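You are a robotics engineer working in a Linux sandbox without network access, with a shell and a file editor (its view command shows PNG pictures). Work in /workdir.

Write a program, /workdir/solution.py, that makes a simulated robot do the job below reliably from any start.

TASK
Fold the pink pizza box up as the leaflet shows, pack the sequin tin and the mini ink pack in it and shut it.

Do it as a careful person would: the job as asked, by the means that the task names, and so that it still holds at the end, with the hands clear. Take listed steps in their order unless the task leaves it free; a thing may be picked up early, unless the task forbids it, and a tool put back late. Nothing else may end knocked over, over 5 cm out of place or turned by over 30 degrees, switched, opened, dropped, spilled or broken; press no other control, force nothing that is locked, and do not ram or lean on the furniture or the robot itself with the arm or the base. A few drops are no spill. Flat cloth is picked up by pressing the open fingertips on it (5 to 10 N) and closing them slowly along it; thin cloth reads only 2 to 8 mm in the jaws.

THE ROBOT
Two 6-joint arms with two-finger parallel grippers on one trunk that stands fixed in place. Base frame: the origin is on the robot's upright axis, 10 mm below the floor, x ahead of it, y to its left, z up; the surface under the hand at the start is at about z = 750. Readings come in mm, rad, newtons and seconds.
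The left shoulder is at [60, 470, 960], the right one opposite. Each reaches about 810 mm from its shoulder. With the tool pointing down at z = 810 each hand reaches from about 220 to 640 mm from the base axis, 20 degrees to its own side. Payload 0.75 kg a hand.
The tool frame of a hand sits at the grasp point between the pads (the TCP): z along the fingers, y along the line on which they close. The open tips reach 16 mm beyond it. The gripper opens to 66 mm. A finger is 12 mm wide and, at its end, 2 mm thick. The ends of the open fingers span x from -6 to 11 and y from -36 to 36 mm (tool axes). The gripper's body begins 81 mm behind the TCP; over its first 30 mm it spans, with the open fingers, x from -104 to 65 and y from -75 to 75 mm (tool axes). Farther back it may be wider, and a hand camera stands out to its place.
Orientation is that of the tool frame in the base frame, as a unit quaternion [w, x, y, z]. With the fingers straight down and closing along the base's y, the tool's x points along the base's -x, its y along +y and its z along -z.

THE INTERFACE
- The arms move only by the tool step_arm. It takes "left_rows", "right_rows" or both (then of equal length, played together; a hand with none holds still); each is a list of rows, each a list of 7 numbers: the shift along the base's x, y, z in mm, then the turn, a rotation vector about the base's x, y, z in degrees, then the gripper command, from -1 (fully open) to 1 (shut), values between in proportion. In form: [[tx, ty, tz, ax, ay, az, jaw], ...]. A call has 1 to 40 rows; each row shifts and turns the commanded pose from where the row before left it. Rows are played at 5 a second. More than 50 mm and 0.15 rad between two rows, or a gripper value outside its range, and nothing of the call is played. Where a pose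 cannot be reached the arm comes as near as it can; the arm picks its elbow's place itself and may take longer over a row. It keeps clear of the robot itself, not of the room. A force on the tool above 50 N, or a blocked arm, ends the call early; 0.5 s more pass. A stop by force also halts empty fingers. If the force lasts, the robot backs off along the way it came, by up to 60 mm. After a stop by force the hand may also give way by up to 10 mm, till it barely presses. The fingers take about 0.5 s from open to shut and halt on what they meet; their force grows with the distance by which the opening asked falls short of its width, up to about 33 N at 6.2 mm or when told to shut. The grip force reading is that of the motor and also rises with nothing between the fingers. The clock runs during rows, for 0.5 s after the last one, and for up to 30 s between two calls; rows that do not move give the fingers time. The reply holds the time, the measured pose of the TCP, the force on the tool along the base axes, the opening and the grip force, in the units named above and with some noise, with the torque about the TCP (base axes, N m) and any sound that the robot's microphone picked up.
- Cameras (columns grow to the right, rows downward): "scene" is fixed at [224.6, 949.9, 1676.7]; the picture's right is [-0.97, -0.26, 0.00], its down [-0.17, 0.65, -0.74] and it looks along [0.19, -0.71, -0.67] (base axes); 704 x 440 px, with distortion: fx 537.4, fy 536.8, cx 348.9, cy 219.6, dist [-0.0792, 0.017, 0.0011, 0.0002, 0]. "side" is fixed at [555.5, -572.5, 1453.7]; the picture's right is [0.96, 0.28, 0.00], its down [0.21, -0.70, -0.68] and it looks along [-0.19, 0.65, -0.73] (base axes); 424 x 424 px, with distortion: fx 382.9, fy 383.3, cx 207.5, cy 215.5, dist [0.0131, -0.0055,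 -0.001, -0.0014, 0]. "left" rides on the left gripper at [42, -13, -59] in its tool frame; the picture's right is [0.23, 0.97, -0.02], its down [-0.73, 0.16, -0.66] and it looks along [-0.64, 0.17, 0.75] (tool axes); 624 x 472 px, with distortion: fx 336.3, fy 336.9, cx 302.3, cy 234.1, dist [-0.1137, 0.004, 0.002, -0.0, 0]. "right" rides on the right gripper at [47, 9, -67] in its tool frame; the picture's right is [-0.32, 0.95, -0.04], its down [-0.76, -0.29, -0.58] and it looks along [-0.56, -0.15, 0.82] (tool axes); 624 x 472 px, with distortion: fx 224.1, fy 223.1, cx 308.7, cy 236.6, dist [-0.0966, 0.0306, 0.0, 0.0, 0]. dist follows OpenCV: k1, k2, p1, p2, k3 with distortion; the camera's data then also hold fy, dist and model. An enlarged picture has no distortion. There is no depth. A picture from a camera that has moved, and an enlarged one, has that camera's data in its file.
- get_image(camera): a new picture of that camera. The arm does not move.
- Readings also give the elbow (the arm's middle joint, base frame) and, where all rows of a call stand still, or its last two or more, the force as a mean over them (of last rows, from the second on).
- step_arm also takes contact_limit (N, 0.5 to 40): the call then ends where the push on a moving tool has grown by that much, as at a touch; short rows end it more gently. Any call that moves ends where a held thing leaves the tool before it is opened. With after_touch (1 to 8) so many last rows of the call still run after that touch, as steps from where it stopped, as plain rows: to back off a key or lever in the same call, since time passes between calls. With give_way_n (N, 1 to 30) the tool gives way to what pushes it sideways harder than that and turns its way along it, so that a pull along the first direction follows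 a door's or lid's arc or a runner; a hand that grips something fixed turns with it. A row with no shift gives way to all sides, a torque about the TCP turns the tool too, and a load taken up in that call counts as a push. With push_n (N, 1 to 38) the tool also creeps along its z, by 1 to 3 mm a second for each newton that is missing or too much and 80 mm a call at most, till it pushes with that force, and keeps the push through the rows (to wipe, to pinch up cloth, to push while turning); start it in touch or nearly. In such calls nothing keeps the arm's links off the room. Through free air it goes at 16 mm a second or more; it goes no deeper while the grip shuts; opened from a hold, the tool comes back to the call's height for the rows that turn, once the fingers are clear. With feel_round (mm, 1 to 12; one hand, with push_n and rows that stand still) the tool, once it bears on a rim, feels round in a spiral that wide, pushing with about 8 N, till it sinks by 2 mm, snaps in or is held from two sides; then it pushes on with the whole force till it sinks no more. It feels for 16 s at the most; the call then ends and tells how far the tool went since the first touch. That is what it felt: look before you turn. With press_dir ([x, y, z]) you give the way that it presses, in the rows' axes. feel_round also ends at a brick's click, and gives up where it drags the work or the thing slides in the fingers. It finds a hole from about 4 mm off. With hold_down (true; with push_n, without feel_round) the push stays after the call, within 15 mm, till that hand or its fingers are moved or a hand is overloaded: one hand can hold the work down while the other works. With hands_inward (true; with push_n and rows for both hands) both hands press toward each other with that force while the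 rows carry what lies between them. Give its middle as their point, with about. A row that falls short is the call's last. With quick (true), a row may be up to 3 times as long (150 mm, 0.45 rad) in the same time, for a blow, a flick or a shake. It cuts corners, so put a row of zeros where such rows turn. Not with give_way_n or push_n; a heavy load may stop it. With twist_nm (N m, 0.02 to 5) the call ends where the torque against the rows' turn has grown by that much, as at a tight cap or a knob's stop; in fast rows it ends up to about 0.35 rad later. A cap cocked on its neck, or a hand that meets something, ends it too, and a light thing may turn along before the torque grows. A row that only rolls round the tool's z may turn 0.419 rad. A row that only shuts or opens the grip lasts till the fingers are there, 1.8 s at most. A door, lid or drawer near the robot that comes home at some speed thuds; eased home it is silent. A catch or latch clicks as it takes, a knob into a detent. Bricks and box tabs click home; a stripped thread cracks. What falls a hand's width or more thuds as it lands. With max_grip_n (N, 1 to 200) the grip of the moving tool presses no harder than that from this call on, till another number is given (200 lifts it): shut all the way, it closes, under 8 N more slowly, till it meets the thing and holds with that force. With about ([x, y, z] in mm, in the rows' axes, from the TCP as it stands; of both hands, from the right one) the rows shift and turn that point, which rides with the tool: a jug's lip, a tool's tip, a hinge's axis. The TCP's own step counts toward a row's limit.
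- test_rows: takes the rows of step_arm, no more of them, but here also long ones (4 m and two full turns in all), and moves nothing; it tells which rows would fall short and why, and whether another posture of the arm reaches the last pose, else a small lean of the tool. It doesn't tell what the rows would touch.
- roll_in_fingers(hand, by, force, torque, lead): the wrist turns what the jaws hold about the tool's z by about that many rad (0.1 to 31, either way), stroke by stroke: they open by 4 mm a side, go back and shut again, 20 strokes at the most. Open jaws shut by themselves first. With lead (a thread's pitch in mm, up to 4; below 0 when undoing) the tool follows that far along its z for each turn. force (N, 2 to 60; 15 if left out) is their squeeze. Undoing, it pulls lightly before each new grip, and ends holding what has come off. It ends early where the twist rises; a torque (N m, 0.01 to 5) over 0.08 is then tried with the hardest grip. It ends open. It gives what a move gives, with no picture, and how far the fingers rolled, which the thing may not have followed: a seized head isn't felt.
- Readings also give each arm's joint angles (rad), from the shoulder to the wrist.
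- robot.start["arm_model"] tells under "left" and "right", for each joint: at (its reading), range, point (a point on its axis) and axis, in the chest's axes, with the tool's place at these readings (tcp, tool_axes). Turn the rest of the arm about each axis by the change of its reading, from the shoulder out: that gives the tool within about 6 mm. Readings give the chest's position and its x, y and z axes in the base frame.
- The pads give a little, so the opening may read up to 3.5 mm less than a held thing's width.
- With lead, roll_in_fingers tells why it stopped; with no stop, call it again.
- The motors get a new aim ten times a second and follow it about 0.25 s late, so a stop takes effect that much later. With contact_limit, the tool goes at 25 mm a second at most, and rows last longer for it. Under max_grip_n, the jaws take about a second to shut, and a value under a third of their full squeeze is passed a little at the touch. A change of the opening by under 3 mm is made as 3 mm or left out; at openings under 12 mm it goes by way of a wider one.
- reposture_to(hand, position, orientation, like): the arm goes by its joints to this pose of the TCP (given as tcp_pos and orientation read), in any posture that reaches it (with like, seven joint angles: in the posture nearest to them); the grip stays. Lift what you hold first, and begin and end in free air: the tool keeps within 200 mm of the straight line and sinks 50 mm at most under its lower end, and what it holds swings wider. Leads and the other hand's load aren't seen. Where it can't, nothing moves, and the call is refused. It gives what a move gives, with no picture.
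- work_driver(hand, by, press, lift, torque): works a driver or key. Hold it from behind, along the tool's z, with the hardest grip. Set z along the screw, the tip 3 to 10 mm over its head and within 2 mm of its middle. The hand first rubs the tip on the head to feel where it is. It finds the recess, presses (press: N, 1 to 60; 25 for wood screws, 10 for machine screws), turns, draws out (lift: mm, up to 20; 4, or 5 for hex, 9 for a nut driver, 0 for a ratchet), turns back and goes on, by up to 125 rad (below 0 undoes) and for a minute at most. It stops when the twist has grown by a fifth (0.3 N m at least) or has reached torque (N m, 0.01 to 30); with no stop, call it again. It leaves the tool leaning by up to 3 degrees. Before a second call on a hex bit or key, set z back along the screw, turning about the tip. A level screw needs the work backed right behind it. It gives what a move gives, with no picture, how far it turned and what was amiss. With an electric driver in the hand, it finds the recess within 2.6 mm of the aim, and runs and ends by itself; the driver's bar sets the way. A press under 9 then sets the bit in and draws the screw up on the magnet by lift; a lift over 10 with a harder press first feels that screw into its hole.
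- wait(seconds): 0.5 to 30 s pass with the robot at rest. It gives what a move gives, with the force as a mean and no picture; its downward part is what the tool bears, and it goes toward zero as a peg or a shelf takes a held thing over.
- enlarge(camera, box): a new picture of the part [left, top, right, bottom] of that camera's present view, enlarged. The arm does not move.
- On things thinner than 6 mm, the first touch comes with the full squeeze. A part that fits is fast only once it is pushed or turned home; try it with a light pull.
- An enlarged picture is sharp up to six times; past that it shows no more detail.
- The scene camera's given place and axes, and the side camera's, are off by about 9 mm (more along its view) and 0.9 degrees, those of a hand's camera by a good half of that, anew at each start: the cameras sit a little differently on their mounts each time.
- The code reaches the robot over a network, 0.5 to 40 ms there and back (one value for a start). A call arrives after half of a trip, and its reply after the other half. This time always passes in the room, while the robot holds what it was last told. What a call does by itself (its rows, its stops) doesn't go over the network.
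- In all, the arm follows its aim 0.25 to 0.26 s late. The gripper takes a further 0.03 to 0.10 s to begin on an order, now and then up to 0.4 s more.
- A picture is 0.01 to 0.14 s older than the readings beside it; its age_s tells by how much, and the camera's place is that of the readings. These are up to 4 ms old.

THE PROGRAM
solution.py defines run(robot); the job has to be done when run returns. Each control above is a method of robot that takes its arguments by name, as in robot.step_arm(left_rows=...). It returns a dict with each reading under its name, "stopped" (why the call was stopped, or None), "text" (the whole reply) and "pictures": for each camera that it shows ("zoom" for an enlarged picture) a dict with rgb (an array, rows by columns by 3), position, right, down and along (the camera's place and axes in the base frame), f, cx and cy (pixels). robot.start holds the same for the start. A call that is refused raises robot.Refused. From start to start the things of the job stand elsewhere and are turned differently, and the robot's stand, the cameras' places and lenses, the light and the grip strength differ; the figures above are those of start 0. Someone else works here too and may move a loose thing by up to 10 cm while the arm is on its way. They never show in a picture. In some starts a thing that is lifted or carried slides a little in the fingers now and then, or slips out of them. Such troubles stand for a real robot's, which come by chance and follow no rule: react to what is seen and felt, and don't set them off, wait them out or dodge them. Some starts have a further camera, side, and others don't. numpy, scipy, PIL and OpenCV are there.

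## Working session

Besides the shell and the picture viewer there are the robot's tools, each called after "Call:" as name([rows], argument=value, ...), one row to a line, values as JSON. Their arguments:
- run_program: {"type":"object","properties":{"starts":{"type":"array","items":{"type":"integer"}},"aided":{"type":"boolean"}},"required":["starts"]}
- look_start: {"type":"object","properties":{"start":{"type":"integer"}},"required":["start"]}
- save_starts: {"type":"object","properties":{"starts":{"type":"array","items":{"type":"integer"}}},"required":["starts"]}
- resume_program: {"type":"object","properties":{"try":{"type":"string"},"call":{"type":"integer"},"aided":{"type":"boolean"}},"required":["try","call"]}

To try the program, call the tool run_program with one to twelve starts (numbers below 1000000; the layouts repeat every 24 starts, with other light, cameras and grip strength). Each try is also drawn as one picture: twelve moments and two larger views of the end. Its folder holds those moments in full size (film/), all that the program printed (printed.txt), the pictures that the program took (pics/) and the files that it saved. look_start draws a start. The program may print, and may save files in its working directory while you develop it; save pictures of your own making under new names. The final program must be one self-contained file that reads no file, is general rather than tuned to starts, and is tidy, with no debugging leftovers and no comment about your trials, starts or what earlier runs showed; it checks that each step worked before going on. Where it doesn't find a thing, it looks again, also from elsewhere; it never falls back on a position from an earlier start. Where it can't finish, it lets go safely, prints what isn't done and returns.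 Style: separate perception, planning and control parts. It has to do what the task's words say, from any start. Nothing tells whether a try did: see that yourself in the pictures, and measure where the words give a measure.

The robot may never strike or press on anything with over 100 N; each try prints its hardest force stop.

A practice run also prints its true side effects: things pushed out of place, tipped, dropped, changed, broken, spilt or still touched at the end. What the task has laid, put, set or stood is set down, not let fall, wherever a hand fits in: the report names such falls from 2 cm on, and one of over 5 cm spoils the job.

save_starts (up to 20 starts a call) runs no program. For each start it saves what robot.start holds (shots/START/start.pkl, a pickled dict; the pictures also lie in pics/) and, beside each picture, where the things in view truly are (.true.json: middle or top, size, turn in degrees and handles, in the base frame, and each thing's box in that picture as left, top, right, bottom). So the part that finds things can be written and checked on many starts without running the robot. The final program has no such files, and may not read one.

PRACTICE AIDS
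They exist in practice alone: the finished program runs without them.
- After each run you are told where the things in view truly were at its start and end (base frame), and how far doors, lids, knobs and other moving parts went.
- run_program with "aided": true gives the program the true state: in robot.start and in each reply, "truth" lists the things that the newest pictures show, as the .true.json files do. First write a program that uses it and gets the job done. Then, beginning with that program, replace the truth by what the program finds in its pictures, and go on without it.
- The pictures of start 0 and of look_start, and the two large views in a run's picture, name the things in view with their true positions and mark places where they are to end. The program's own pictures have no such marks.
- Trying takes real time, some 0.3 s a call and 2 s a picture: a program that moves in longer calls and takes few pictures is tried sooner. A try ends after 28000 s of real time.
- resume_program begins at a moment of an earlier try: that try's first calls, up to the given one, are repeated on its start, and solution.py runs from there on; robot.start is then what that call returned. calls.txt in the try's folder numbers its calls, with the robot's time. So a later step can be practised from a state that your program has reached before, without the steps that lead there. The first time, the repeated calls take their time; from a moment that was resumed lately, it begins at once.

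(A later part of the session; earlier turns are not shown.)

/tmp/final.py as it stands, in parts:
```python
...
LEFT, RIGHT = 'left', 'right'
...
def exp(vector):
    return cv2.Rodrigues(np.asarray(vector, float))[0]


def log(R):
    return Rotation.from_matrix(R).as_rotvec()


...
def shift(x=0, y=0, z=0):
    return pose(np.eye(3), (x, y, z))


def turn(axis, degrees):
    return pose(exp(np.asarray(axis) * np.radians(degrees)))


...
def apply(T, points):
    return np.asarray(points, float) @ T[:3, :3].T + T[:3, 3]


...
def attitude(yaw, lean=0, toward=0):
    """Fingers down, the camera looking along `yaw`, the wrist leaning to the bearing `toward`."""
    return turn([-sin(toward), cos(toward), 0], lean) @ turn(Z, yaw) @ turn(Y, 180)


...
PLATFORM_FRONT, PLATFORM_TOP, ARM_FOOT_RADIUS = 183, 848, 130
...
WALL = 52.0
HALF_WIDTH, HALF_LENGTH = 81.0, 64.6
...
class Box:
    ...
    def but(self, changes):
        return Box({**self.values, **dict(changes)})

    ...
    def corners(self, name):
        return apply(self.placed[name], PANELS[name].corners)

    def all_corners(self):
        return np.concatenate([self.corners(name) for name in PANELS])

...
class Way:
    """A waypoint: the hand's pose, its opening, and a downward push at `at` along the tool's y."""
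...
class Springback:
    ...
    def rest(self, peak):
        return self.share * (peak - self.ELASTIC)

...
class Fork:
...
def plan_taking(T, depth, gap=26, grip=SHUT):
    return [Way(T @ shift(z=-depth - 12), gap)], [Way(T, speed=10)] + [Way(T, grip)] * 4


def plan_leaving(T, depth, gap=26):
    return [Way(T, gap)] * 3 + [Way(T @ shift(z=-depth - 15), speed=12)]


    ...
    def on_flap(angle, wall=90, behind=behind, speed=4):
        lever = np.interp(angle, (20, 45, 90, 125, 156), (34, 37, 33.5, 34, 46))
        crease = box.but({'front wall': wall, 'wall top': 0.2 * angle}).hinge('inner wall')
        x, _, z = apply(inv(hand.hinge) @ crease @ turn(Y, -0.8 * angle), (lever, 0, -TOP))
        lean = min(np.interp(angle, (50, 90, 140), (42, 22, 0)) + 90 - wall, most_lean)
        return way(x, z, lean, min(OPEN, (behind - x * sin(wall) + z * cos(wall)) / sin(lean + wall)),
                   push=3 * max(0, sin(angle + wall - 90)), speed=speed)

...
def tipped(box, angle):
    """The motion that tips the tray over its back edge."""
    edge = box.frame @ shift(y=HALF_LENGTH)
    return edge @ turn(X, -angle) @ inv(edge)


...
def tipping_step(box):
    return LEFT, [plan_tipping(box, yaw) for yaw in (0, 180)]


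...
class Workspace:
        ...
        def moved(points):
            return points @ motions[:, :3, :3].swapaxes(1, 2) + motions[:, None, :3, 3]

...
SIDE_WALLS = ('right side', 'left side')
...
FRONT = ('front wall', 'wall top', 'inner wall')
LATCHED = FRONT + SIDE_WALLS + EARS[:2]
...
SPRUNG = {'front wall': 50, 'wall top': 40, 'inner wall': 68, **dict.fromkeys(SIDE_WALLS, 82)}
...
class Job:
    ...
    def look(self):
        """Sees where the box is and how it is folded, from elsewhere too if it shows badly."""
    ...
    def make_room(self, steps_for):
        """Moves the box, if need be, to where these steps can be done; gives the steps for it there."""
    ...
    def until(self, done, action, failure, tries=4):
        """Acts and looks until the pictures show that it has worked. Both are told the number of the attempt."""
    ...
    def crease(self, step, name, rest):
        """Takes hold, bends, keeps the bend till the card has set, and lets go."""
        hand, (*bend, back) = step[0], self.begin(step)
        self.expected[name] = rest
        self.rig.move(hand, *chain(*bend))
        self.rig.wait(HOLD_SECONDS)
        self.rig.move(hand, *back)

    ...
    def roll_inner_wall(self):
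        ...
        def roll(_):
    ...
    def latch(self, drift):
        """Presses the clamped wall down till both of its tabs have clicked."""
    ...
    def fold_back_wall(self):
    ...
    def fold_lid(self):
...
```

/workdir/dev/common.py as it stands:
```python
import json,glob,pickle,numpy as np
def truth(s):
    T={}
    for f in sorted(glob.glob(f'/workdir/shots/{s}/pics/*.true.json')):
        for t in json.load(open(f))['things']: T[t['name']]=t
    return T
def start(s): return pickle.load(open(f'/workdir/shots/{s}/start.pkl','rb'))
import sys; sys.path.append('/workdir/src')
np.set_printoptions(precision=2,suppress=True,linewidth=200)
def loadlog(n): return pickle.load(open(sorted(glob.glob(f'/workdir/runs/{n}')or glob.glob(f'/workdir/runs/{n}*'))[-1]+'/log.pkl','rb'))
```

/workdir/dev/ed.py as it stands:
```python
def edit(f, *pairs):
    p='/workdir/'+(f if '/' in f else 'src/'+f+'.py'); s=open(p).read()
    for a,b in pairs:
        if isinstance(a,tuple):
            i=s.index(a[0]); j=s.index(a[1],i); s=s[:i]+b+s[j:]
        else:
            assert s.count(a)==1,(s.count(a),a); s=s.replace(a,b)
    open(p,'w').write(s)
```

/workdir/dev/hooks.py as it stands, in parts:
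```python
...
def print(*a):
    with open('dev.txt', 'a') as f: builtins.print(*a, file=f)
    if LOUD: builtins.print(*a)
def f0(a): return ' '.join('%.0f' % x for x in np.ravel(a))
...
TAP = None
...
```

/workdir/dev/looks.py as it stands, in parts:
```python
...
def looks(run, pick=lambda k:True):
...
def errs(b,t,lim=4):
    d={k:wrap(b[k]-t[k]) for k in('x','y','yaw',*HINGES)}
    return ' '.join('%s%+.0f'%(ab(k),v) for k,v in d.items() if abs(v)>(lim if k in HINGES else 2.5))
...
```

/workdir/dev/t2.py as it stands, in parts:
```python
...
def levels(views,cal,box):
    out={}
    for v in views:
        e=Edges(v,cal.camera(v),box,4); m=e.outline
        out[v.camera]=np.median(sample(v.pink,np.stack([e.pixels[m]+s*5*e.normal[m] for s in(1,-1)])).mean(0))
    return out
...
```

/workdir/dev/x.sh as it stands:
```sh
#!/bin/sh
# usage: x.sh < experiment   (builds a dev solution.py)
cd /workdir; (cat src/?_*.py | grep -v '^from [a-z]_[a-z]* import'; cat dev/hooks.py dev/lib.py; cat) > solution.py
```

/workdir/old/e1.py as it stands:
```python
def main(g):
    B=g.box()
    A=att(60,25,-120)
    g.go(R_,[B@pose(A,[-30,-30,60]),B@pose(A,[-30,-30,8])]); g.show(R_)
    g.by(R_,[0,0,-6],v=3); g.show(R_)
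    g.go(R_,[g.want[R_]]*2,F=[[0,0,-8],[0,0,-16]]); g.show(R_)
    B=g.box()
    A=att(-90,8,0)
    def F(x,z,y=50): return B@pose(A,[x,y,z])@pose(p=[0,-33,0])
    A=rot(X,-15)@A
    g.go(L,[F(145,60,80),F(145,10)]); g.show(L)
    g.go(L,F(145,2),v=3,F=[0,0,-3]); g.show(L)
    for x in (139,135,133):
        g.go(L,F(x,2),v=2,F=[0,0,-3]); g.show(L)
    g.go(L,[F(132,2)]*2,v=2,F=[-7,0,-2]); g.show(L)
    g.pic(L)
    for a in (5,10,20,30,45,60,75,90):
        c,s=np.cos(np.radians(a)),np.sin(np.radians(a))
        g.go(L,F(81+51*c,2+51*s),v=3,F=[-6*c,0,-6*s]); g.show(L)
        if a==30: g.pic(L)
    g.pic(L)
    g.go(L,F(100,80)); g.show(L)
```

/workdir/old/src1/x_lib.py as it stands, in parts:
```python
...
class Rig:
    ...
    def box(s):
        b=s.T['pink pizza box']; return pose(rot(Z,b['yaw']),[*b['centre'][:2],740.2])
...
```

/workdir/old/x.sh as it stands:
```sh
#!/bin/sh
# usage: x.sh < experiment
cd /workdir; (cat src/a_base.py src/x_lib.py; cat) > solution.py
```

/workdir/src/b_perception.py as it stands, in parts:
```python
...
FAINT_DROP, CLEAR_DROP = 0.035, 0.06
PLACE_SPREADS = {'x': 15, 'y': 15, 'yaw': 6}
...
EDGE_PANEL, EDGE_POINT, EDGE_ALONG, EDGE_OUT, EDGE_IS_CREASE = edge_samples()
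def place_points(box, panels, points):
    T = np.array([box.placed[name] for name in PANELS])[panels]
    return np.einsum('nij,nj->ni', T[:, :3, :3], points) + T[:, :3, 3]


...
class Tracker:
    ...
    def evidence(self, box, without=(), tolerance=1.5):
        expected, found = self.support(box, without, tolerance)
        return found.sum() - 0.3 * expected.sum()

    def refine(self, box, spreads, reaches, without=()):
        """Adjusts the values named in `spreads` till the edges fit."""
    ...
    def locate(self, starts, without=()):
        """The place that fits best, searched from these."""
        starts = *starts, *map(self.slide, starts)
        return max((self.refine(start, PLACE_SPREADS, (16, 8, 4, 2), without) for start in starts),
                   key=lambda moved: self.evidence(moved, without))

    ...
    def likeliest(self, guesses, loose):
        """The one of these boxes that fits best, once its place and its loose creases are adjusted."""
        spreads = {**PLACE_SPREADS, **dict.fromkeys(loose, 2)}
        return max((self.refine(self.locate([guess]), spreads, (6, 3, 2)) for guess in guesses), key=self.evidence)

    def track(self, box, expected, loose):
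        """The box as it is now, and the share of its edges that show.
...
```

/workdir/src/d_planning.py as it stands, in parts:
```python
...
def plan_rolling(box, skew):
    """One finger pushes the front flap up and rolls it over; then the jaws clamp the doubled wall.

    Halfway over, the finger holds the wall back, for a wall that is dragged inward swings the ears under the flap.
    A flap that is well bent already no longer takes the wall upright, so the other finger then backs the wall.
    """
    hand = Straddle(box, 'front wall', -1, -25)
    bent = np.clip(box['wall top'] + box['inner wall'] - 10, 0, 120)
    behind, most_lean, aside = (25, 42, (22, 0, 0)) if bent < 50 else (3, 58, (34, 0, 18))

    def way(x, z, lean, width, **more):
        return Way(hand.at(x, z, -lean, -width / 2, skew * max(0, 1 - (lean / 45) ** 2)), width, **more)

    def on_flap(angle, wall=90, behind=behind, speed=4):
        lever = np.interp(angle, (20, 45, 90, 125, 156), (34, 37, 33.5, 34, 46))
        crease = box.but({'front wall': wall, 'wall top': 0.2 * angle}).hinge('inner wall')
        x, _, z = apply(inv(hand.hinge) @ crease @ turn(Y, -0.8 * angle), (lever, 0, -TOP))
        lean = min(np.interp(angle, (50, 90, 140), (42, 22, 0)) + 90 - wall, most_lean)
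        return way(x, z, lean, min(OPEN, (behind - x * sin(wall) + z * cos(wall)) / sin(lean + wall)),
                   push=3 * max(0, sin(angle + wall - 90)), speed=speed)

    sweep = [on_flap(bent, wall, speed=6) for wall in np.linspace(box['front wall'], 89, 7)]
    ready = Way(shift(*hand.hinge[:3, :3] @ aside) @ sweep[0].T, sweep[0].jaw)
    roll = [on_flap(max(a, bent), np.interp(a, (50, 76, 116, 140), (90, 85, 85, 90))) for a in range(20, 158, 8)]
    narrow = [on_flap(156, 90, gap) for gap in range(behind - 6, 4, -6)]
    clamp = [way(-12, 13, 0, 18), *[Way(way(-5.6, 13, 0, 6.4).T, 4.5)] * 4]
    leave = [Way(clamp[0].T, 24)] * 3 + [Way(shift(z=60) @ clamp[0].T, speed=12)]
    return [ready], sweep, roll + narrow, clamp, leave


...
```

Call:
resume_program(try="070_start107", call=672, aided=true)

```text
start 107: the program ran to its end; ended at 1355 s after 20 calls; force stops 0; side effects: none; picture: runs/075_start107/film.png
truly, at the start (base frame, mm): pink pizza box middle [389.0, 116.0, 734.0], turned -20.0 degrees; sequin tin middle [299.0, -220.0, 750.0], turned 43.0 degrees; pink pizza box inside top [389.0, 117.0, 735.0], turned -20.0 degrees; mini ink pack middle [403.0, -251.0, 750.0], turned -15.0 degrees; pink pizza box left side middle [288.0, 152.0, 734.0], turned to -0.0 degrees (shut 90.0, open 0.0); pink pizza box left back ear middle [319.0, 237.0, 734.0], turned to 0.0 degrees (shut 90.0, open 0.0); pink pizza box left front ear middle [257.0, 66.0, 734.0], turned to -0.0 degrees (shut 90.0, open 0.0); pink pizza box back wall middle [419.0, 201.0, 734.0], turned to -0.0 degrees (shut 90.0, open 0.0); pink pizza box front wall middle [358.0, 30.0, 734.0], turned to -0.0 degrees (shut 90.0, open 0.0); pink pizza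 box wall top middle [348.0, 4.0, 734.0], turned to -0.0 degrees (shut 90.0, open 0.0); small project board middle [349.0, -252.0, 737.0], turned -116.0 degrees; pink pizza box inner wall middle [339.0, -23.0, 734.0], turned to 0.0 degrees (shut 90.0, open 0.0); pink pizza box left lid wing middle [359.0, 319.0, 734.0], turned to 0.0 degrees (shut 90.0, open 0.0); pink pizza box right side middle [489.0, 79.0, 734.0], turned to -0.0 degrees (shut 90.0, open 0.0); pink pizza box lid middle [449.0, 283.0, 734.0], turned to 0.0 degrees (shut 90.0, open 0.0); pink pizza box right back ear middle [520.0, 164.0, 734.0], turned to 0.0 degrees (shut 90.0, open 0.0)
truly, at the end (base frame, mm): pink pizza box middle [370.0, 145.0, 734.0], turned 13.0 degrees; sequin tin middle [299.0, -220.0, 750.0], turned 43.0 degrees; pink pizza box inside top [370.0, 146.0, 735.0], turned 13.0 degrees; mini ink pack middle [403.0, -251.0, 750.0], turned -15.0 degrees; pink pizza box wall top middle [384.0, 84.0, 786.0], turned to 87.5 degrees (shut 90.0, open 0.0); pink pizza box inner wall middle [384.0, 87.0, 761.0], turned to 91.7 degrees (shut 90.0, open 0.0); pink pizza box front wall middle [385.0, 82.0, 760.0], turned to 89.5 degrees (shut 90.0, open 0.0); pink pizza box left front ear middle [334.0, 73.0, 760.0], turned to 89.6 degrees (shut 90.0, open 0.0); pink pizza box right side middle [449.0, 164.0, 760.0], turned to 89.2 degrees (shut 90.0, open 0.0); pink pizza box left side middle [291.0, 127.0, 760.0], turned to 89.6 degrees (shut 90.0, open 0.0); pink pizza box right back ear middle [407.0, 220.0, 760.0], turned to 86.2 degrees (shut 90.0, open 0.0); pink pizza box left back ear middle [303.0, 195.0, 760.0], turned to 87.0 degrees (shut 90.0, open 0.0); pink pizza box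 back wall middle [350.0, 229.0, 750.0], turned to 36.2 degrees (shut 90.0, open 0.0); pink pizza box lid middle [334.0, 297.0, 801.0], turned to -0.4 degrees (shut 90.0, open 0.0); pink pizza box right lid wing middle [428.0, 322.0, 803.0], turned to 1.0 degrees (shut 90.0, open 0.0); pink pizza box left lid wing middle [239.0, 277.0, 803.0], turned to 0.7 degrees (shut 90.0, open 0.0)
truly, parts that move: pink pizza box left side turns from 90 (shut) to 0 (open) degrees: -0 at the start, -0 to 89.6 on the way, 89.6 at the end; pink pizza box left back ear turns from 90 (shut) to 0 (open) degrees: 0 at the start, 0 to 89.4 on the way, 87 at the end; pink pizza box left front ear turns from 90 (shut) to 0 (open) degrees: -0 at the start, -0 to 90 on the way, 89.6 at the end; pink pizza box back wall turns from 90 (shut) to 0 (open) degrees: -0 at the start, -0 to 85.8 on the way, 36.2 at the end; pink pizza box front wall turns from 90 (shut) to 0 (open) degrees: -0 at the start, -0 to 90.5 on the way, 89.5 at the end; pink pizza box wall top turns from 90 (shut) to 0 (open) degrees: -0 at the start, -0 to 93 on the way, 87.5 at the end; pink pizza box inner wall turns from 90 (shut) to 0 (open) degrees: 0 at the start, 0 to 91.7 on the way, 91.7 at the end; pink pizza box left lid wing turns from 90 (shut) to 0 (open) degrees: 0 at the start, 0 to 0.7 on the way, 0.7 at the end
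```

```bash
cd /workdir; cat $(ls -d runs/07* | tail -1)/dev.txt
```

```text
678 take e 1 4 -7 r0.7 F 6 -12 -5 w6.7/7 c 1 9 9 t7 FW90 WT93 BW5 L2
679 tip3 q33.1 95.2 d0.1 0.6 0.1 -0.1 0.4 0.6 e -1 3 -6 r0.8 F 6 -11 -4 w7.0/8 c 1 13 16 t11 FW90 WT93 BW7 L4
680 tip4 q29.5 101.8 d0.1 0.5 0.2 -0.7 0.2 1.2 e -2 2 -5 r0.4 F 6 -10 -3 w7.4/12 c -0 16 22 t17 FW90 WT93 BW13 L3
681 tip5 q26.6 107.1 d-0.1 0.8 -0.0 -0.4 0.3 1.1 e -3 1 -6 r0.5 F 6 -11 -1 w7.4/12 c -2 20 25 t21 FW90 WT93 BW19 L2
682 tip6 q24.2 112.1 d-0.1 1.0 0.4 -0.5 0.3 1.6 e -5 3 -10 r0.9 F 5 -9 -0 w8.5/15 c -3 30 28 t24 FW90 WT92 BW22 L2
683 tip7 q22.2 116.7 d0.0 1.4 0.5 -0.8 0.6 2.2 e -6 4 -13 r1.0 F 6 -9 2 w8.9/16 c -4 36 30 t28 FW90 WT90 BW28 L-0
684 tip8 q20.7 121.0 d-0.3 1.2 0.2 0.2 0.1 0.9 e -5 2 -11 r1.0 F 5 -10 2 w8.5/14 c -3 39 35 t33 FW90 WT89 BW33 L-0
685 tip9 q19.8 125.0 d-0.5 0.9 0.1 -0.2 -0.3 0.9 e -4 0 -8 r0.9 F 5 -10 5 w8.1/13 c -3 43 41 t39 FW90 WT89 BW39 L-0
686 tip10 q19.3 128.4 d-0.5 0.8 0.1 -0.4 -0.1 1.3 e -4 -0 -7 r0.6 F 4 -10 6 w7.8/13 c -3 47 46 t45 FW90 WT89 BW45 L-0
687 tip11 q19.3 131.4 d-0.7 0.6 0.2 -1.2 -0.4 1.6 e -3 -1 -5 r0.4 F 4 -9 7 w7.4/11 c -3 52 50 t50 FW90 WT89 BW50 L-0
688 tip12 q19.9 134.1 d-0.4 0.4 0.1 -0.5 -0.0 0.9 e -2 -1 -3 r0.1 F 1 -6 14 w6.7/9 c -3 57 54 t56 FW90 WT89 BW56 L-0
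689 tip13 q21.2 136.2 d-0.4 0.2 -0.2 0.3 -0.4 0.1 e -2 -1 -2 r0.5 F -1 -5 12 w6.7/8 c -3 62 57 t61 FW90 WT89 BW61 L-0
691 held e 1 -2 1 r-1.0 F -6 3 12 w6.3/7 c -2 89 65 t86 FW90 WT89 BW86 L-0
692 back e -0 1 1 r0.2 F 1 -0 -6 w26.3/0 c -1 22 0 t0 FW90 WT88 BW36 L-0
```

```bash
cd /workdir/dev; cp -r ../src ../src_070; cat > e.py <<'E'
from ed import edit
edit('d_planning',
(('def plan_tipping','def plan_pinning'),'''def plan_tipping(box, yaw, peak=90, depth=30):
    """Takes the tray by its front wall and tips it up against the back wall, which lies on the table.

    A hard grip would squeeze the tabs out of their slots, and so would the jolt of a back edge that lifts and drops.
    So the grip is light, and the hand bears down, turns a little ahead of the tray and slides it toward the lid.
    """
    def holding(angle, slid, lead=0):
        return (shift(*slid * TIPPING_SLIDE * box.frame[:3, 1]) @ tipped(box, angle) @ box.frame
                @ shift(0, 2.4 - HALF_LENGTH, WALL - depth) @ turn(X, -lead) @ attitude(yaw))

    angles = np.linspace(0, peak, 19)
    tip = [Way(holding(a, min(1, a / 60), np.interp(a, (0, 20, 45, peak), (1, 6, 6, 0))),
               push=np.interp(a, (15, 32, 60, 80), (3, 10, 11, 5))) for a in angles]
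    back = [Way(holding(a, 1)) for a in angles[::-1]]
    return (*plan_taking(holding(0, 0), depth, grip=5.2), tip, back + plan_leaving(back[-1].T, depth))


'''),
('LEAST_FOR_FORK = 14\n','LEAST_FOR_FORK = 14\nTIPPING_SLIDE = 24\n'),
(('def board_step','def prying_step'),'''def board_step(board, box):
    """The fingertips keep the board from sliding, at its far end, where they do not clamp the card under it.

    They are aimed a little above it; their push brings them down.
    """
    grid = [(x, y, 1) for x in np.linspace(-1, 1, 5) for y in np.linspace(-1, 1, 5)]
    spots = sorted(apply(board.frame, grid * np.r_[board.size / 2 - 25, 7]), key=lambda spot: spot @ box.frame[:3, 1])
    poses = (shift(*spot) @ attitude(yaw, 12, -130) for spot in spots for yaw in (90, 0))
    forces = 0, 5, 10, 15, 17, 17
    return RIGHT, [([Way(shift(z=9) @ T, 30)], [Way(T, push=force, speed=3) for force in forces]) for T in poses]


'''),
("        points = moved(place_points(box, EDGE_PANEL[::5], EDGE_POINT[::5]))\n",
 "        points = moved(np.r_[place_points(box, EDGE_PANEL[::5], EDGE_POINT[::5]), box.corners('left lid wing')])\n"),
("        overhead = points[..., 0] - PLATFORM_FRONT + (8 if box['front wall'] > 80 else np.inf)\n",
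 "        overhead = points[..., 0] - PLATFORM_FRONT + (8 * (box['back wall'] > 22) if box['front wall'] > 80 else np.inf)\n"),
)
edit('e_job',
("SPRUNG = {'front wall': 50, 'wall top': 40, 'inner wall': 68, **dict.fromkeys(SIDE_WALLS, 82)}\n",
 "SPRUNG = [{'front wall': front, 'wall top': 45, 'inner wall': 70, **dict.fromkeys(SIDE_WALLS, sides)}\n          for front, sides in ((52, 82), (68, 85), (84, 88))]\n"),
("board_step(self.space.table.board))","board_step(self.space.table.board, self.box))"),
("    def flap_is_inside(self):",'''    def wall_is_latched(self):
        """After a look: tells whether the inner wall stands in its slots or has sprung up, and notes it so."""
        latched = self.box.but(dict.fromkeys(LATCHED, 90))
        tracker = self.eyes.tracker((LEFT, RIGHT, 'scene'), latched.all_corners(), 54)
        self.loose |= {*LATCHED}
        self.box = tracker.likeliest([latched, *map(latched.but, SPRUNG)], sorted(self.loose))
        print(TAP.n, 'latched?', f0([self.box[k] for k in FRONT]))
        if self.box['wall top'] + self.box['inner wall'] < 150:
            self.look()
            return False
        self.box = latched
        self.loose -= {*LATCHED}
        return True

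    def flap_is_inside(self):'''),
(("        self.until(lambda _: rig.clicks > clicks and abs","    def latch(self"),
'''        self.until(lambda _: rig.clicks > 0 and self.wall_is_latched(), roll,
                   'the inner wall does not click into its slots')

'''),
("        rig, clicks = self.rig, self.rig.clicks\n\n        def roll(_):\n","        rig = self.rig\n        rig.clicks = 0\n\n        def roll(_):\n            rig.clicks = 0\n"),
("{name: 90 if rig.clicks > clicks else before[name]","{name: 90 if rig.clicks else before[name]"),
("{'front wall': 90} if rig.clicks > clicks else","{'front wall': 90} if rig.clicks else"),
(("    def fold_back_wall(self):","    def fold_lid(self):"),'''    def fold_back_wall(self):
        def fold(_):
            self.crease(self.make_room(lambda box: [tipping_step(box)])[0], 'back wall', self.card.rest(70))
            self.expected.update(zip('xy', apply(self.box.frame, TIPPING_SLIDE * Y)))

        def done(attempt):
            if attempt and not self.wall_is_latched():
                self.roll_inner_wall()
            return self.box['back wall'] > 22

        self.loose |= {'lid', 'lid flap'}
        self.until(done, fold, 'the back wall does not stay up')

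'''),
)
E
python3 e.py; cat looks.py tr.py; sed -n '/^class Eyes/,$p' ../src/b_perception.py
```

```text
from common import *
from d_planning import *
ab=lambda n:''.join(w[0] for w in n.split()).upper() if n in HINGES else n
class Look: pass
def looks(run, pick=lambda k:True):
    for d in sorted(glob.glob(f'/workdir/runs/{run}')):
        L=pickle.load(open(d+'/log.pkl','rb')); N=pickle.load(open(d+'/notes.pkl','rb'))
        for note in N:
            if note[0]!='look': continue
            k=Look(); _,n0,k.n,before,k.expected,k.locked,truth,errors,k.levels=note
            k.before,k.truth,k.cal,k.run=Box(before),Box(truth),Calibration(errors),d.split('/')[-1]; k.n-=1
            if not pick(k): continue
            k.views=[]
            for name,a,r in L[n0:k.n+1]:
                if name in('enlarge','get_image'): k.views.append(View(a['camera'],list(r['pictures'].values())[0],last))
                else: last=r
            k.tracker=lambda views=None,k=k:Tracker(views or k.views[:3],k.cal,k.levels,k.truth.all_corners().mean(0))
            yield k
def errs(b,t,lim=4):
    d={k:wrap(b[k]-t[k]) for k in('x','y','yaw',*HINGES)}
    return ' '.join('%s%+.0f'%(ab(k),v) for k,v in d.items() if abs(v)>(lim if k in HINGES else 2.5))
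def draw(view,cal,box,names=PANELS,col=(0,255,0),im=None):
    im=view.rgb.copy() if im is None else im
    for n in names: cv2.polylines(im,[view.project(cal.camera(view),box.corners(n)).astype(np.int32)],True,col,1)
    return im
def tile(ims,c,w):
    h=w*3//4; out=[]
    for a in ims:
        if a.ndim==2: a=cv2.cvtColor(np.clip(a,0,255).astype(np.uint8),cv2.COLOR_GRAY2RGB)
        s=min(w/a.shape[1],h/a.shape[0]); a=cv2.resize(a,None,fx=s,fy=s,interpolation=cv2.INTER_AREA)[:h,:w]; o=np.zeros((h,w,3),np.uint8); o[:a.shape[0],:a.shape[1]]=a; out.append(o)
    while len(out)%c: out.append(out[0]*0)
    cv2.imwrite('/workdir/dev/a.png',np.vstack([np.hstack(out[i:i+c]) for i in range(0,len(out),c)])[:,:,::-1])
"""replays the tracker: tr.py RUNGLOB [from_call]"""
from looks import *
import time
loose={}
for k in looks(sys.argv[1]):
    ls=loose.setdefault(k.run,set()); ls|=set(k.expected)&set(HINGES)
    if 'inner wall' in ls: ls|={'front wall','wall top'}
    if 'back wall' in ls: ls|=set(hanging_on(['back wall']))
    if k.n<int((sys.argv+['0'])[2]): continue
    t=time.time(); b,q=k.tracker().track(k.before,k.expected,(ls-k.locked) if k.run.startswith('055') else k.locked); e=errs(b,k.truth,3)
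    if e or q<0.55: print(k.run,k.n,[ab(x) for x in k.expected],'q%.2f %.0fs'%(q,time.time()-t),e,flush=True)
class Eyes:
    """Takes pictures."""

    def __init__(self, robot, rig):
        self.robot, self.rig = robot, rig
        self.calibration, self.pink_levels = Calibration(), {}
        self.wide = {camera: View(camera, picture, robot.start) for camera, picture in robot.start['pictures'].items()}
        self.fixed = [camera for camera in self.wide if camera not in SHOULDER]

    def view(self, camera):
        return View(camera, self.robot.get_image(camera=camera)['pictures'][camera], self.rig.reply)

    def close_up(self, camera, points, margin=45):
        """A view that is enlarged round these points."""
        wide = self.wide[camera]
        T = self.calibration.seat(wide)
        if camera in SHOULDER:
            T = self.calibration.hand(camera, self.rig.joints(camera)) @ T
        uv = wide.project(T, points)
        pad = margin * wide.focal[0] / np.linalg.norm(points.mean(0) - T[:3, 3])
        share = max(((np.ptp(uv, axis=0) + 2 * pad) / wide.size).max(), 1 / 6)
        if share > 0.75:
            return self.view(camera)
        size = wide.size * share
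        corner = np.clip((uv.min(0) + uv.max(0) - size) / 2, 0, wide.size - size)
        reply = self.robot.enlarge(camera=camera, box=[int(v) for v in (*corner, *(corner + size))])
        return View(camera, reply['pictures']['zoom'], self.rig.reply)

    def tracker(self, cameras, corners, margin):
        views = [self.close_up(camera, corners, margin) for camera in cameras if camera in self.pink_levels]
        return Tracker(views, self.calibration, self.pink_levels, corners.mean(0))
```

```bash
cd /workdir/dev; python3 - <<'E'
from ed import edit
edit('dev/looks.py',("            k.before,k.truth,k.cal","            k.levels={c:(v if np.size(v)==2 else (v-CLEAR_DROP,v+CLEAR_DROP)) for c,v in k.levels.items()}\n            k.before,k.truth,k.cal"))
E
cat > wl.py <<'E'
"""checks wall_is_latched offline"""
from looks import *
from e_job import *
import time
for run in sys.argv[1:]:
  for d in sorted(glob.glob(f'/workdir/runs/{run}/log.pkl')):
    for k in looks(d.split('/')[-2], lambda k: ('back wall' in k.expected and 'lid' not in k.expected) or k.expected.get('front wall') in (50,90)):
        t=time.time(); loose=set(k.locked); exp=dict(k.expected); before=k.before
        if 'back wall' in exp:
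            loose|={'lid','lid flap'}; exp.update(x=before['x'],y=before['y']); before=before.but(zip('xy',apply(before.frame,-24*Y)))
        elif exp['front wall']==50:  # as if it had clicked
            before=before.but(dict.fromkeys(LATCHED,90)); exp={'front wall':90}
        b,q=k.tracker().track(before,exp,loose)
        latched=b.but(dict.fromkeys(LATCHED,90)); tr=k.tracker(); ls=sorted(loose|{*LATCHED})
        G=[tr.likeliest([g],ls) for g in [latched,*map(latched.but,SPRUNG)]]; ev=[tr.evidence(g) for g in G]; s=G[int(np.argmax(ev))]
        ok=(s['wall top']+s['inner wall']<150)==(k.truth['wall top']+k.truth['inner wall']<150)
        print(k.run,k.n,'BW' if 'back wall' in exp else 'FW','q%.2f'%q,np.round(ev).astype(int),[round(k.truth[n]) for n in FRONT],'|',errs(s,k.truth,7),'' if ok else 'WRONG','%.0fs'%(time.time()-t),flush=True)
E
(python3 wl.py '070*' 064_start13 > /tmp/w1.txt 2>&1 &) ; timeout 570 python3 wl.py '069*' > /tmp/w2.txt 2>&1; cat /tmp/w1.txt /tmp/w2.txt | cut -c1-120
```

```text
070_start100 445 FW q0.77 [464 296 304 451] [90, 87, 92] |   10s
070_start100 459 BW q0.73 [487 303 306 489] [90, 85, 94] | WT-40 IW-24 WRONG 7s
070_start107 620 FW q0.74 [436 510 428 385] [52, 6, 73] | WT+38  14s
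070_start107 672 FW q0.78 [741 522 543 689] [90, 93, 86] |   7s
070_start107 686 BW q0.67 [583 431 548 698] [84, 51, 71] |   7s
070_start108 433 FW q0.70 [559 555 507 434] [52, 5, 73] | FW+37 WT+86 IW+19 RFE+7 WRONG 9s
070_start108 485 FW q0.76 [577 241 461 554] [90, 87, 92] |   7s
070_start108 511 BW q0.73 [592 480 465 560] [90, 83, 96] |   7s
070_start109 804 FW q0.76 [368 447 363 318] [52, 5, 77] | WT+40  15s
070_start109 857 FW q0.80 [566 322 381 467] [90, 87, 92] |   10s
070_start109 894 BW q0.39 [399 615 525 384] [90, 43, 67] | FW-37  8s
070_start109 963 FW q0.74 [615 461 454 490] [90, 86, 93] |   6s
070_start110 411 FW q0.78 [677 324 450 650] [90, 91, 88] |   9s
070_start110 425 BW q0.74 [683 362 472 610] [90, 89, 90] |   6s
070_start111 402 FW q0.74 [611 354 437 584] [90, 87, 92] |   8s
070_start111 428 BW q0.75 [719 546 542 671] [90, 81, 98] | WT+10 IW-10  6s
070_start114 389 FW q0.73 [417 300 288 388] [90, 87, 92] |   4s
070_start114 401 BW q0.74 [330 203 197 273] [90, 82, 97] | WT+9 IW-8  4s
069_start10 371 FW q0.73 [389 206 295 368] [90, 89, 90] |   6s
069_start10 397 BW q0.75 [593 363 455 556] [90, 86, 93] |   7s
069_start121 438 FW q0.74 [586 354 371 533] [90, 87, 92] |   9s
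069_start121 464 BW q0.74 [505 348 396 491] [90, 87, 92] |   6s
069_start21 401 FW q0.74 [542 361 338 470] [90, 88, 91] |   8s
069_start21 415 BW q0.70 [636 503 450 575] [90, 86, 93] |   7s
069_start24 415 FW q0.67 [552 297 337 502] [90, 89, 90] |   10s
069_start24 429 BW q0.64 [550 228 343 536] [90, 87, 92] |   8s
069_start28 396 FW q0.78 [692 443 501 588] [90, 92, 87] |   7s
069_start28 410 BW q0.70 [428 188 236 370] [90, 87, 92] |   6s
069_start3 428 FW q0.77 [540 257 241 461] [90, 89, 90] |   8s
069_start3 454 BW q0.77 [685 492 497 648] [90, 83, 96] | WT+9  8s
069_start30 321 FW q0.73 [429 327 319 413] [90, 96, 84] |   6s
069_start30 333 BW q0.72 [471 276 344 410] [90, 92, 88] |   5s
069_start31 357 FW q0.79 [461 323 316 431] [90, 86, 93] |   7s
069_start31 369 BW q0.76 [420 288 307 356] [90, 84, 95] | WT+8  4s
069_start33 372 FW q0.68 [566 420 397 516] [90, 86, 93] |   6s
069_start33 386 BW q0.67 [562 310 386 496] [90, 80, 99] | WT+10 IW-10  6s
069_start47 405 FW q0.67 [536 362 352 474] [90, 88, 91] |   7s
069_start47 419 BW q0.65 [511 350 321 440] [90, 86, 93] |   6s
069_start98 462 FW q0.76 [628 477 478 598] [90, 86, 93] |   6s
069_start98 476 BW q0.69 [460 209 323 449] [90, 83, 96] |   7s
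```

```bash
cd /workdir/dev; cat /tmp/w1.txt | tail -3 | cut -c1-130; cat > e.py <<'E'
from ed import edit
edit('b_perception',
(('    def likeliest(','    def track('),'''    def likeliest(self, guesses, loose, favour=0):
        """The one of these boxes that fits best once its place and loose creases are adjusted, the first favoured."""
        spreads = {**PLACE_SPREADS, **dict.fromkeys(loose, 2)}
        fitted = [self.refine(self.locate([guess]), spreads, (6, 3, 2)) for guess in guesses]
        return max(fitted, key=lambda box: self.evidence(box) + favour * (box is fitted[0]))

'''))
edit('e_job',("sorted(self.loose))\n        print(TAP.n, 'latched?'","sorted(self.loose), 45)\n        print(TAP.n, 'latched?'"))
edit('d_planning',
("        overhead = points[..., 0] - PLATFORM_FRONT + (8 * (box['back wall'] > 22) if box['front wall'] > 80 else np.inf)\n",
 "        slack = np.inf if box['front wall'] < 80 else 8 if box['back wall'] > 22 else 0\n        overhead = points[..., 0] - PLATFORM_FRONT + slack\n"))
E
python3 e.py; ./x.sh < e1.py; cat fake.py; grep -h "rolled e" ../runs/0{69,70}_*/dev.txt | cut -c1-100
```

```text
  File "/workdir/dev/looks.py", line 7, in looks
    L=pickle.load(open(d+'/log.pkl','rb')); N=pickle.load(open(d+'/notes.pkl','rb'))
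EOFError: Ran out of input
"""kinematic dry run of the dev build from saved survey states: fake.py RUNGLOB"""
import sys,glob,os,runpy
os.chdir('/tmp'); src=open('/workdir/solution.py').read()
for d in sorted(sum([glob.glob('/workdir/runs/'+a) for a in sys.argv[1:]],[])):
    G={'__name__':'sol'}; exec(src,G); globals().update({k:v for k,v in G.items() if k not in('print','__name__')}); out=[]
    fs=sorted(glob.glob(d+'/state*.pkl'),key=lambda f:int(f.split('state')[1][:-4]))
    if not fs: continue
    class F:
        T={}; n=0; log=[]
        def step_arm(s,**k):
            r=dict(job.rig.reply,stopped=None,heard='click, click')
            for h,a in job.rig.arms.items():
                r[h+'_joint angles']=list(np.insert(a.aim*([-1,1,1,-1,1,-1] if h=='left' else 1),2,0))
            return r
        wait=step_arm
    G['TAP']=F(); (job,_),_=G['_U'](open(fs[0],'rb')).load(); G['print']=lambda *a:out.append(' '.join(map(str,a)).strip().replace('move to ','>')); G['show']=lambda *a:0
    def look(j):
        j.box=j.box.but(j.expected); j.expected={}; c=j.box.all_corners(); j.go_look(LEFT,(c.min(0)+c.max(0))/2,attitude(*BOX_SEARCH[0][:3]),BOX_SEARCH[0][3])
    def find(j,items,near):
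        for *t,h,_ in ITEM_SEARCH[:2]: j.go_look(RIGHT,near,attitude(*t),h)
    Job.look=look; Job.find_items=find; Job.look_closely=lambda *a:0; Job.sight=lambda *a:np.eye(4); job.loose=set(); job.stances={}; job.space.slippery=False; Job.flap_is_inside=lambda j:True; job.fit=1; Rig.squeeze=lambda *a:9; Rig.width=lambda *a:6; Job.holds=lambda *a:True; job.space.packed=[]; Job.recover=lambda j:0
    for a in job.rig.arms.values(): a.push=0; a.behind=np.zeros(6)
    Eyes.tracker=lambda *a:type('x',(),{'has_moved':lambda *a:False})()
    if os.environ.get('JOG'):
        rs=np.random.RandomState(int(os.environ['JOG'])+int(d.split('start')[1]))
        it=G['INK_PACK']; t=job.space.things[it]; job.space.things[it]=Block(t.frame@turn(Z,rs.uniform(0,180)),t.size)
    for st in STAGES[1:]:
        name,*args=st.split(); out.append('|'+name.split('_')[-2:][0][:4])
        try: getattr(job,name)(*[G[a] for a in args])
        except Trouble as e: out.append('FAILED %s'%e); break
        if name=='pack': out.append('m%.0f r%.0f'%job.space.last)
    print(d.split('start')[1],*out)
import resource; print(resource.getrusage(0).ru_maxrss/1e3,'MB')
349 rolled e -0 -1 -2 F20 w29.2/1 B 331 151 11 FW90 WT34 IW128 LS88
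419 rolled e 1 0 -1 F4 w29.4/0 B 345 178 25 FW89 WT98 IW62 LS90
381 rolled e 1 -1 1 F20 w29.4/0 B 386 134 12 FW90 WT33 IW122 LS87
395 rolled e -1 0 -1 F22 w29.1/0 B 351 159 12 FW90 WT23 IW133 LS88
375 rolled e -1 -1 -3 F19 w29.4/0 B 365 136 7 FW90 WT14 IW139 LS89
405 rolled e -0 -0 -2 F19 w29.4/1 B 348 152 13 FW90 WT31 IW129 LS88
298 rolled e -1 -1 -4 F20 w29.3/1 B 363 131 4 FW90 WT24 IW131 LS88 LFE90
332 rolled e -1 -1 -1 F17 w28.8/0 B 391 128 13 FW90 WT30 IW127 LS88
350 rolled e 1 0 -0 F20 w28.8/0 B 381 140 12 FW90 WT20 IW137 LS89
384 rolled e 0 -1 -1 F19 w29.1/0 B 379 156 21 FW90 WT26 IW131 LS88
441 rolled e -1 -0 -2 F19 w29.2/1 B 359 148 12 t1 FW90 WT28 IW128 LS88
425 rolled e 0 -0 -1 F23 w29.6/1 B 345 144 4 FW90 WT30 IW127 LS88
359 rolled e 1 -2 -3 F19 w29.4/1 B 346 165 12 FW90 WT33 IW129 LS88
609 rolled e 2 7 24 F23 w33.3/11 B 375 138 12 FW91 WT7 IW116 LS85 LFE91 RFE101
650 rolled e -1 1 0 F6 w25.2/1 B 377 124 12 FW90 WT25 IW130 LS87
422 rolled e 3 7 27 F33 w33.5/15 B 385 135 5 FW91 WT8 IW109 LS85 LFE92 RFE105
463 rolled e 1 1 0 F9 w23.4/2 B 379 121 5 FW90 WT34 IW123 LS87
793 rolled e 3 7 28 F30 w32.6/13 B 339 155 12 FW91 WT8 IW108 LS86 LFE95 RFE106
836 rolled e 1 1 0 F6 w25.5/1 B 344 140 14 FW90 WT25 IW130 LS88 LFE90
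941 rolled e -1 2 1 F17 w25.2/1 B 349 137 5 FW89 WT56 IW100 LS87 LFE90
389 rolled e 1 -0 1 F4 w29.4/0 B 396 140 12 FW90 WT29 IW126 LS88 LFE90
382 rolled e -0 -0 -2 F22 w29.6/1 B 353 161 20 FW90 WT28 IW130 LS88
404 rolled e 1 -1 -2 F20 w29.0/0 B 368 154 13 FW90 WT36 IW123 LS88 LFE90
370 rolled e 0 0 -1 F23 w29.2/0 B 372 121 -4 FW90 WT26 IW128 LS88
363 rolled e 1 10 26 F39 w33.2/11 B 345 152 11 FW91 WT10 IW110 LS85 LFE92 RFE103
404 rolled e 0 -0 0 F7 w23.9/0 B 345 136 14 FW90 WT27 IW131 LS87
327 rolled e -1 -1 -2 F19 w28.8/0 B 346 132 4 FW90 WT25 IW132 LS88
374 rolled e -1 -0 -2 F19 w29.8/1 B 376 118 3 t1 FW90 WT29 IW129 LS88 LFE90
```

```bash
cd /workdir; diff <(sed -n '/^def plan_rolling/,/^def tipped/p;/^def plan_ear/,/^def plan_rolling/p;/^def rolling_steps/,/^def tipping/p' src_069/d_planning.py) <(sed -n '/^def plan_rolling/,/^def tipped/p;/^def plan_ear/,/^def plan_rolling/p;/^def rolling_steps/,/^def tipping/p' src/d_planning.py); diff src_069/c_control.py src/c_control.py | head -60; for f in runs/0{69,70}_*/dev.txt; do echo -n "$(echo $f | cut -d/ -f2) "; grep -m1 "swept" $f | cut -c5-80 | tr '\n' ' '; grep -m1 "rolled e" $f | cut -d' ' -f3-6; done
```

```text
180c180,181
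<             self.reply = self.robot.step_arm(**{hand + '_rows': r[done:done + 40] for hand, r in rows.items()}, **options)
---
>             call = {hand + '_rows': r[done:done + 40] for hand, r in rows.items()}
>             self.reply = self.robot.step_arm(**call, **options)
069_start10 swept e -1 1 -0 F13 w33.6/0 B 331 152 11 FW84 WT4 IW11 RS91 e -0 -1 -2
069_start121 swept e 2 2 2 F16 w31.6/0 B 345 179 25 FW83 WT5 IW10 RS92 e 1 0 -1
069_start21 swept e -0 1 1 F15 w34.1/0 B 385 135 12 FW80 WT5 IW24 RS90 e 1 -1 1
069_start24 swept e -1 2 1 F13 w32.1/0 B 350 161 11 FW82 WT5 IW16 RS91 e -1 0 -1
069_start28 swept e -0 0 0 F14 w31.8/0 B 365 138 6 FW83 WT5 IW16 RS92 e -1 -1 -3
069_start3 swept e 1 1 2 F15 w31.7/0 B 348 152 12 FW81 WT5 IW15 RS91 e -0 -0 -2
069_start30 swept e -1 -2 -0 F12 w31.9/0 B 363 133 3 FW83 WT4 IW11 RS91 e -1 -1 -4
069_start31 swept e 2 1 2 F15 w32.2/0 B 391 129 12 FW84 WT4 IW11 RS91 e -1 -1 -1
069_start32 069_start33 swept e -0 1 1 F14 w31.5/0 B 381 142 12 FW82 WT5 IW14 RS91 e 1 0 -0
069_start47 swept e -1 -2 -1 F17 w31.7/0 B 379 157 20 FW78 WT5 IW17 RS92 e 0 -1 -1
069_start98 swept e -1 2 0 F14 w35.2/0 B 359 149 11 FW80 WT5 IW27 RS91 e -1 -0 -2
070_start100 swept e -1 -0 -0 F14 w32.0/0 B 345 145 4 FW82 WT4 IW16 RS91 e 0 -0 -1
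070_start101 swept e -0 1 2 F13 w31.9/0 B 345 166 11 FW82 WT5 IW16 RS91 e 1 -2 -3
070_start107 swept e 1 0 0 F14 w31.8/0 B 374 140 11 FW81 WT4 IW17 RS90 e 2 7 24
070_start108 swept e 2 0 1 F13 w31.7/0 B 385 137 4 FW82 WT5 IW15 RS91 e 3 7 27
070_start109 swept e -1 -0 0 F13 w31.9/0 B 338 157 11 FW82 WT4 IW13 RS91 e 3 7 28
070_start110 swept e 0 -3 -1 F14 w31.6/0 B 396 141 12 FW82 WT4 IW13 RS91 e 1 -0 1
070_start111 swept e -2 -1 2 F15 w32.3/0 B 353 162 19 FW79 WT5 IW20 RS91 e -0 -0 -2
070_start112 swept e 2 1 1 F14 w31.7/0 B 368 155 12 FW82 WT4 IW14 RS91 e 1 -1 -2
070_start114 swept e 1 -1 -1 F13 w37.4/0 B 372 122 -5 FW79 WT6 IW28 RS91 e 0 0 -1
070_start115 swept e -0 2 -0 F14 w31.9/0 B 344 152 11 FW82 WT4 IW16 LS78 RS90 e 1 10 26
070_start30 swept e -0 -1 1 F13 w31.9/0 B 346 134 4 FW86 WT4 IW8 RS91 RFE90 e -1 -1 -2
070_start32 swept e -0 -1 1 F14 w32.3/0 B 376 120 3 FW80 WT5 IW16 RS90 RFE89 e -1 -0 -2
```

```bash
cd /workdir/dev; python3 tips.py right FW,WT,IW,LFE,RFE,LS 070_start108:401-418 070_start110:368-385 | cut -c1-130
```

```text
== 070_start108
401 tips -23.5 -88.8 70.9 | -23.6 -65.2 92.1 F -8 -10 3 g0 FW82 WT5 IW15 LFE88 RFE89 LS78 t0 
402 tips -23.6 -88.5 56.7 | -23.9 -52.5 89.3 F -8 -9 5 g0 FW90 WT5 IW16 LFE90 RFE90 LS78 t0 
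403 tips -24.9 -87.7 51.4 | -24.8 -46.5 88.4 F -7 -10 4 g0 FW90 WT7 IW20 LFE92 RFE90 LS78 t0 
404 tips -25.5 -86.3 46.0 | -25.7 -40.6 87.3 F -8 -10 4 g1 FW90 WT10 IW25 LFE93 RFE90 LS78 t0 
405 tips -25.5 -85.6 39.8 | -25.5 -36.9 84.2 F -6 -10 6 g0 FW90 WT12 IW30 LFE93 RFE90 LS78 t0 
406 tips -25.0 -82.8 37.4 | -25.1 -33.2 80.8 F -7 -10 6 g1 FW90 WT14 IW35 LFE94 RFE90 LS78 t0 
407 tips -25.6 -86.5 33.0 | -25.3 -35.3 74.6 F 9 9 -4 g1 FW90 WT15 IW42 LFE95 RFE90 LS78 t0 
408 tips -24.6 -86.8 34.9 | -24.9 -33.8 74.1 F -1 -4 -3 g0 FW91 WT16 IW43 LFE96 RFE90 LS78 t0 
409 tips -26.0 -86.9 33.4 | -26.0 -32.3 70.4 F -6 -9 6 g1 FW90 WT16 IW49 LFE96 RFE90 LS79 t0 
410 tips -25.4 -89.3 31.7 | -25.6 -32.3 64.7 F -5 -7 5 g1 FW90 WT16 IW61 LFE96 RFE90 LS80 t0 
411 tips -25.7 -90.0 32.5 | -26.0 -31.0 61.8 F -7 -14 8 g0 FW91 WT16 IW66 LFE98 RFE95 LS80 t0 
412 tips -25.1 -89.4 33.5 | -25.3 -31.3 57.8 F -7 -12 8 g0 FW91 WT15 IW74 LFE98 RFE109 LS82 t0 
413 tips -24.5 -86.0 36.5 | -25.2 -29.5 56.9 F -6 -11 12 g1 FW91 WT14 IW78 LFE99 RFE117 LS82 t0 
414 tips -25.0 -87.2 37.2 | -25.5 -29.8 54.1 F -8 -13 16 g0 FW91 WT15 IW82 LFE99 RFE117 LS83 t0 
415 tips -24.8 -86.2 35.8 | -25.1 -31.0 46.4 F -7 -12 15 g0 FW91 WT15 IW96 LFE94 RFE111 LS85 t0 
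416 tips -24.5 -85.0 39.5 | -24.6 -29.6 46.1 F -7 -14 17 g0 FW91 WT15 IW96 LFE94 RFE110 LS85 t0 
417 tips -23.6 -80.6 44.8 | -24.1 -28.0 46.3 F -9 -15 18 g0 FW91 WT15 IW97 LFE94 RFE110 LS85 t0 
418 tips -23.3 -77.7 43.3 | -23.9 -28.4 44.8 F 1 13 27 g0 FW91 WT15 IW98 LFE94 RFE110 LS85 t0 
== 070_start110
368 tips -25.5 -93.2 68.4 | -25.4 -69.7 89.5 F -10 -9 3 g0 FW82 WT4 IW13 LFE88 RFE89 LS79 t0 
369 tips -24.8 -92.1 54.9 | -24.7 -55.8 87.3 F -9 -9 3 g0 FW90 WT5 IW14 LFE90 RFE90 LS79 t0 
370 tips -23.6 -90.9 50.5 | -23.2 -49.7 87.9 F -8 -9 4 g0 FW90 WT7 IW19 LFE91 RFE90 LS79 t0 
371 tips -25.3 -90.0 45.0 | -25.3 -44.1 86.1 F -9 -9 4 g0 FW90 WT10 IW24 LFE92 RFE90 LS79 t0 
372 tips -25.2 -86.7 40.2 | -25.7 -38.2 84.1 F -5 -5 5 g0 FW90 WT13 IW29 LFE93 RFE90 LS79 t0 
373 tips -26.1 -85.8 36.5 | -25.7 -36.4 79.9 F -8 -8 6 g0 FW90 WT14 IW34 LFE93 RFE90 LS79 t0 
374 tips -26.9 -88.0 32.6 | -26.4 -36.8 74.0 F 12 7 -4 g0 FW90 WT16 IW41 LFE94 RFE90 LS79 t0 
375 tips -27.1 -87.8 32.6 | -26.9 -35.0 71.9 F 12 8 -3 g0 FW90 WT17 IW44 LFE94 RFE90 LS80 t0 
376 tips -26.8 -89.8 32.9 | -27.0 -35.0 69.8 F 11 8 -2 g1 FW90 WT17 IW49 LFE95 RFE90 LS80 t0 
377 tips -26.3 -91.2 30.6 | -26.2 -34.3 63.6 F -4 -5 1 g0 FW90 WT17 IW61 LFE96 RFE90 LS81 t0 
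378 tips -25.2 -92.3 32.3 | -25.0 -33.2 61.3 F -9 -10 6 g0 FW91 WT16 IW66 LFE96 RFE92 LS81 t0 
379 tips -24.3 -90.5 33.1 | -24.7 -32.4 57.3 F -10 -11 7 g0 FW91 WT15 IW75 LFE96 RFE105 LS82 t0 
380 tips -25.3 -89.1 34.7 | -25.2 -32.4 54.8 F -7 -10 8 g1 FW91 WT14 IW82 LFE96 RFE101 LS83 t0 
381 tips -24.5 -94.0 26.1 | -24.4 -36.0 42.1 F -8 -9 5 g0 FW90 WT16 IW106 LFE91 RFE91 LS84 t0 
382 tips -25.3 -91.2 28.3 | -25.1 -35.9 38.7 F -8 -10 6 g0 FW90 WT16 IW110 LFE91 RFE90 LS85 t0 
383 tips -25.3 -90.4 29.1 | -25.1 -34.3 34.2 F -8 -11 6 g0 FW90 WT17 IW115 LFE90 RFE90 LS85 t0 
384 tips -25.3 -88.7 28.4 | -25.3 -35.2 28.6 F -9 -12 6 g0 FW90 WT20 IW118 LFE90 RFE90 LS86 t0 
385 tips -24.4 -85.0 22.4 | -24.7 -34.6 22.9 F 1 3 5 g0 FW90 WT23 IW120 LFE90 RFE90 LS86 t0 
```

```bash
cd /workdir/dev; cat > e.py <<'E'
from ed import edit
edit('d_planning',("    roll = [on_flap(max(a, bent), np.interp(a, (50, 76, 116, 140), (90, 85, 85, 90))) for a in range(20, 158, 8)]\n",
"    roll = [on_flap(max(a, bent), np.interp(a, (50, 96, 112, 140), (90, 81.5, 81.5, 90))) for a in range(20, 158, 8)]\n"))
edit('dev/fake.py',("Job.flap_is_inside=lambda j:True;","Job.flap_is_inside=lambda j:True; Job.wall_is_latched=lambda j:setattr(j,'box',j.box.but(dict.fromkeys(LATCHED,90))) or True;"))
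E
python3 e.py; ./x.sh < e1.py; (timeout 560 python3 fake.py '070*0' '070*[1-4]' > /tmp/f1.txt 2>&1 &); timeout 560 python3 fake.py '070*[5-9]' '069_start121' '069_start98' > /tmp/f2.txt 2>&1; sleep 20; cat /tmp/f1.txt /tmp/f2.txt | cut -c1-330
```

```text
121 |side >326 260 30 >398 300 36 |fold >350 240 12 |fron |inne >338 180 28 |back >338 180 -4 |fold >326 140 4 >386 180 -12 |pack >290 160 -4 m4 r14 |pack m-6 r14 |shut
98 |side >446 300 4 |fold >422 280 -12 |fron >386 260 -4 |inne >350 160 12 |back >350 160 -4 |fold >374 180 -12 |pack >362 120 -4 m5 r14 |pack m3 r14 |shut
107 |side >314 220 -20 >434 220 -4 |fold >422 240 -4 |fron |inne >374 140 12 |back |fold >410 160 -4 |pack >386 100 -4 m5 r14 |pack m5 r14 |shut
108 |side >446 160 17 >398 320 -4 |fold >410 300 -12 |fron >410 260 -12 |inne >386 140 4 |back |fold >410 160 -4 |pack >374 120 -4 m3 r14 |pack m4 r14 |shut
109 |side >326 220 5 >410 220 28 |fold >338 240 -4 |fron |inne >326 160 12 |back >326 160 -4 |fold >314 120 -4 >374 160 -12 |pack >314 140 -4 m5 r14 |pack m5 r14 |shut
115 |side >434 220 -16 >374 220 12 |fold |fron |inne >350 160 12 |back >350 160 -4 |fold >374 160 -12 |pack >374 120 -4 m2 r14 |pack m4 r14 |shut
182.828 MB
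```

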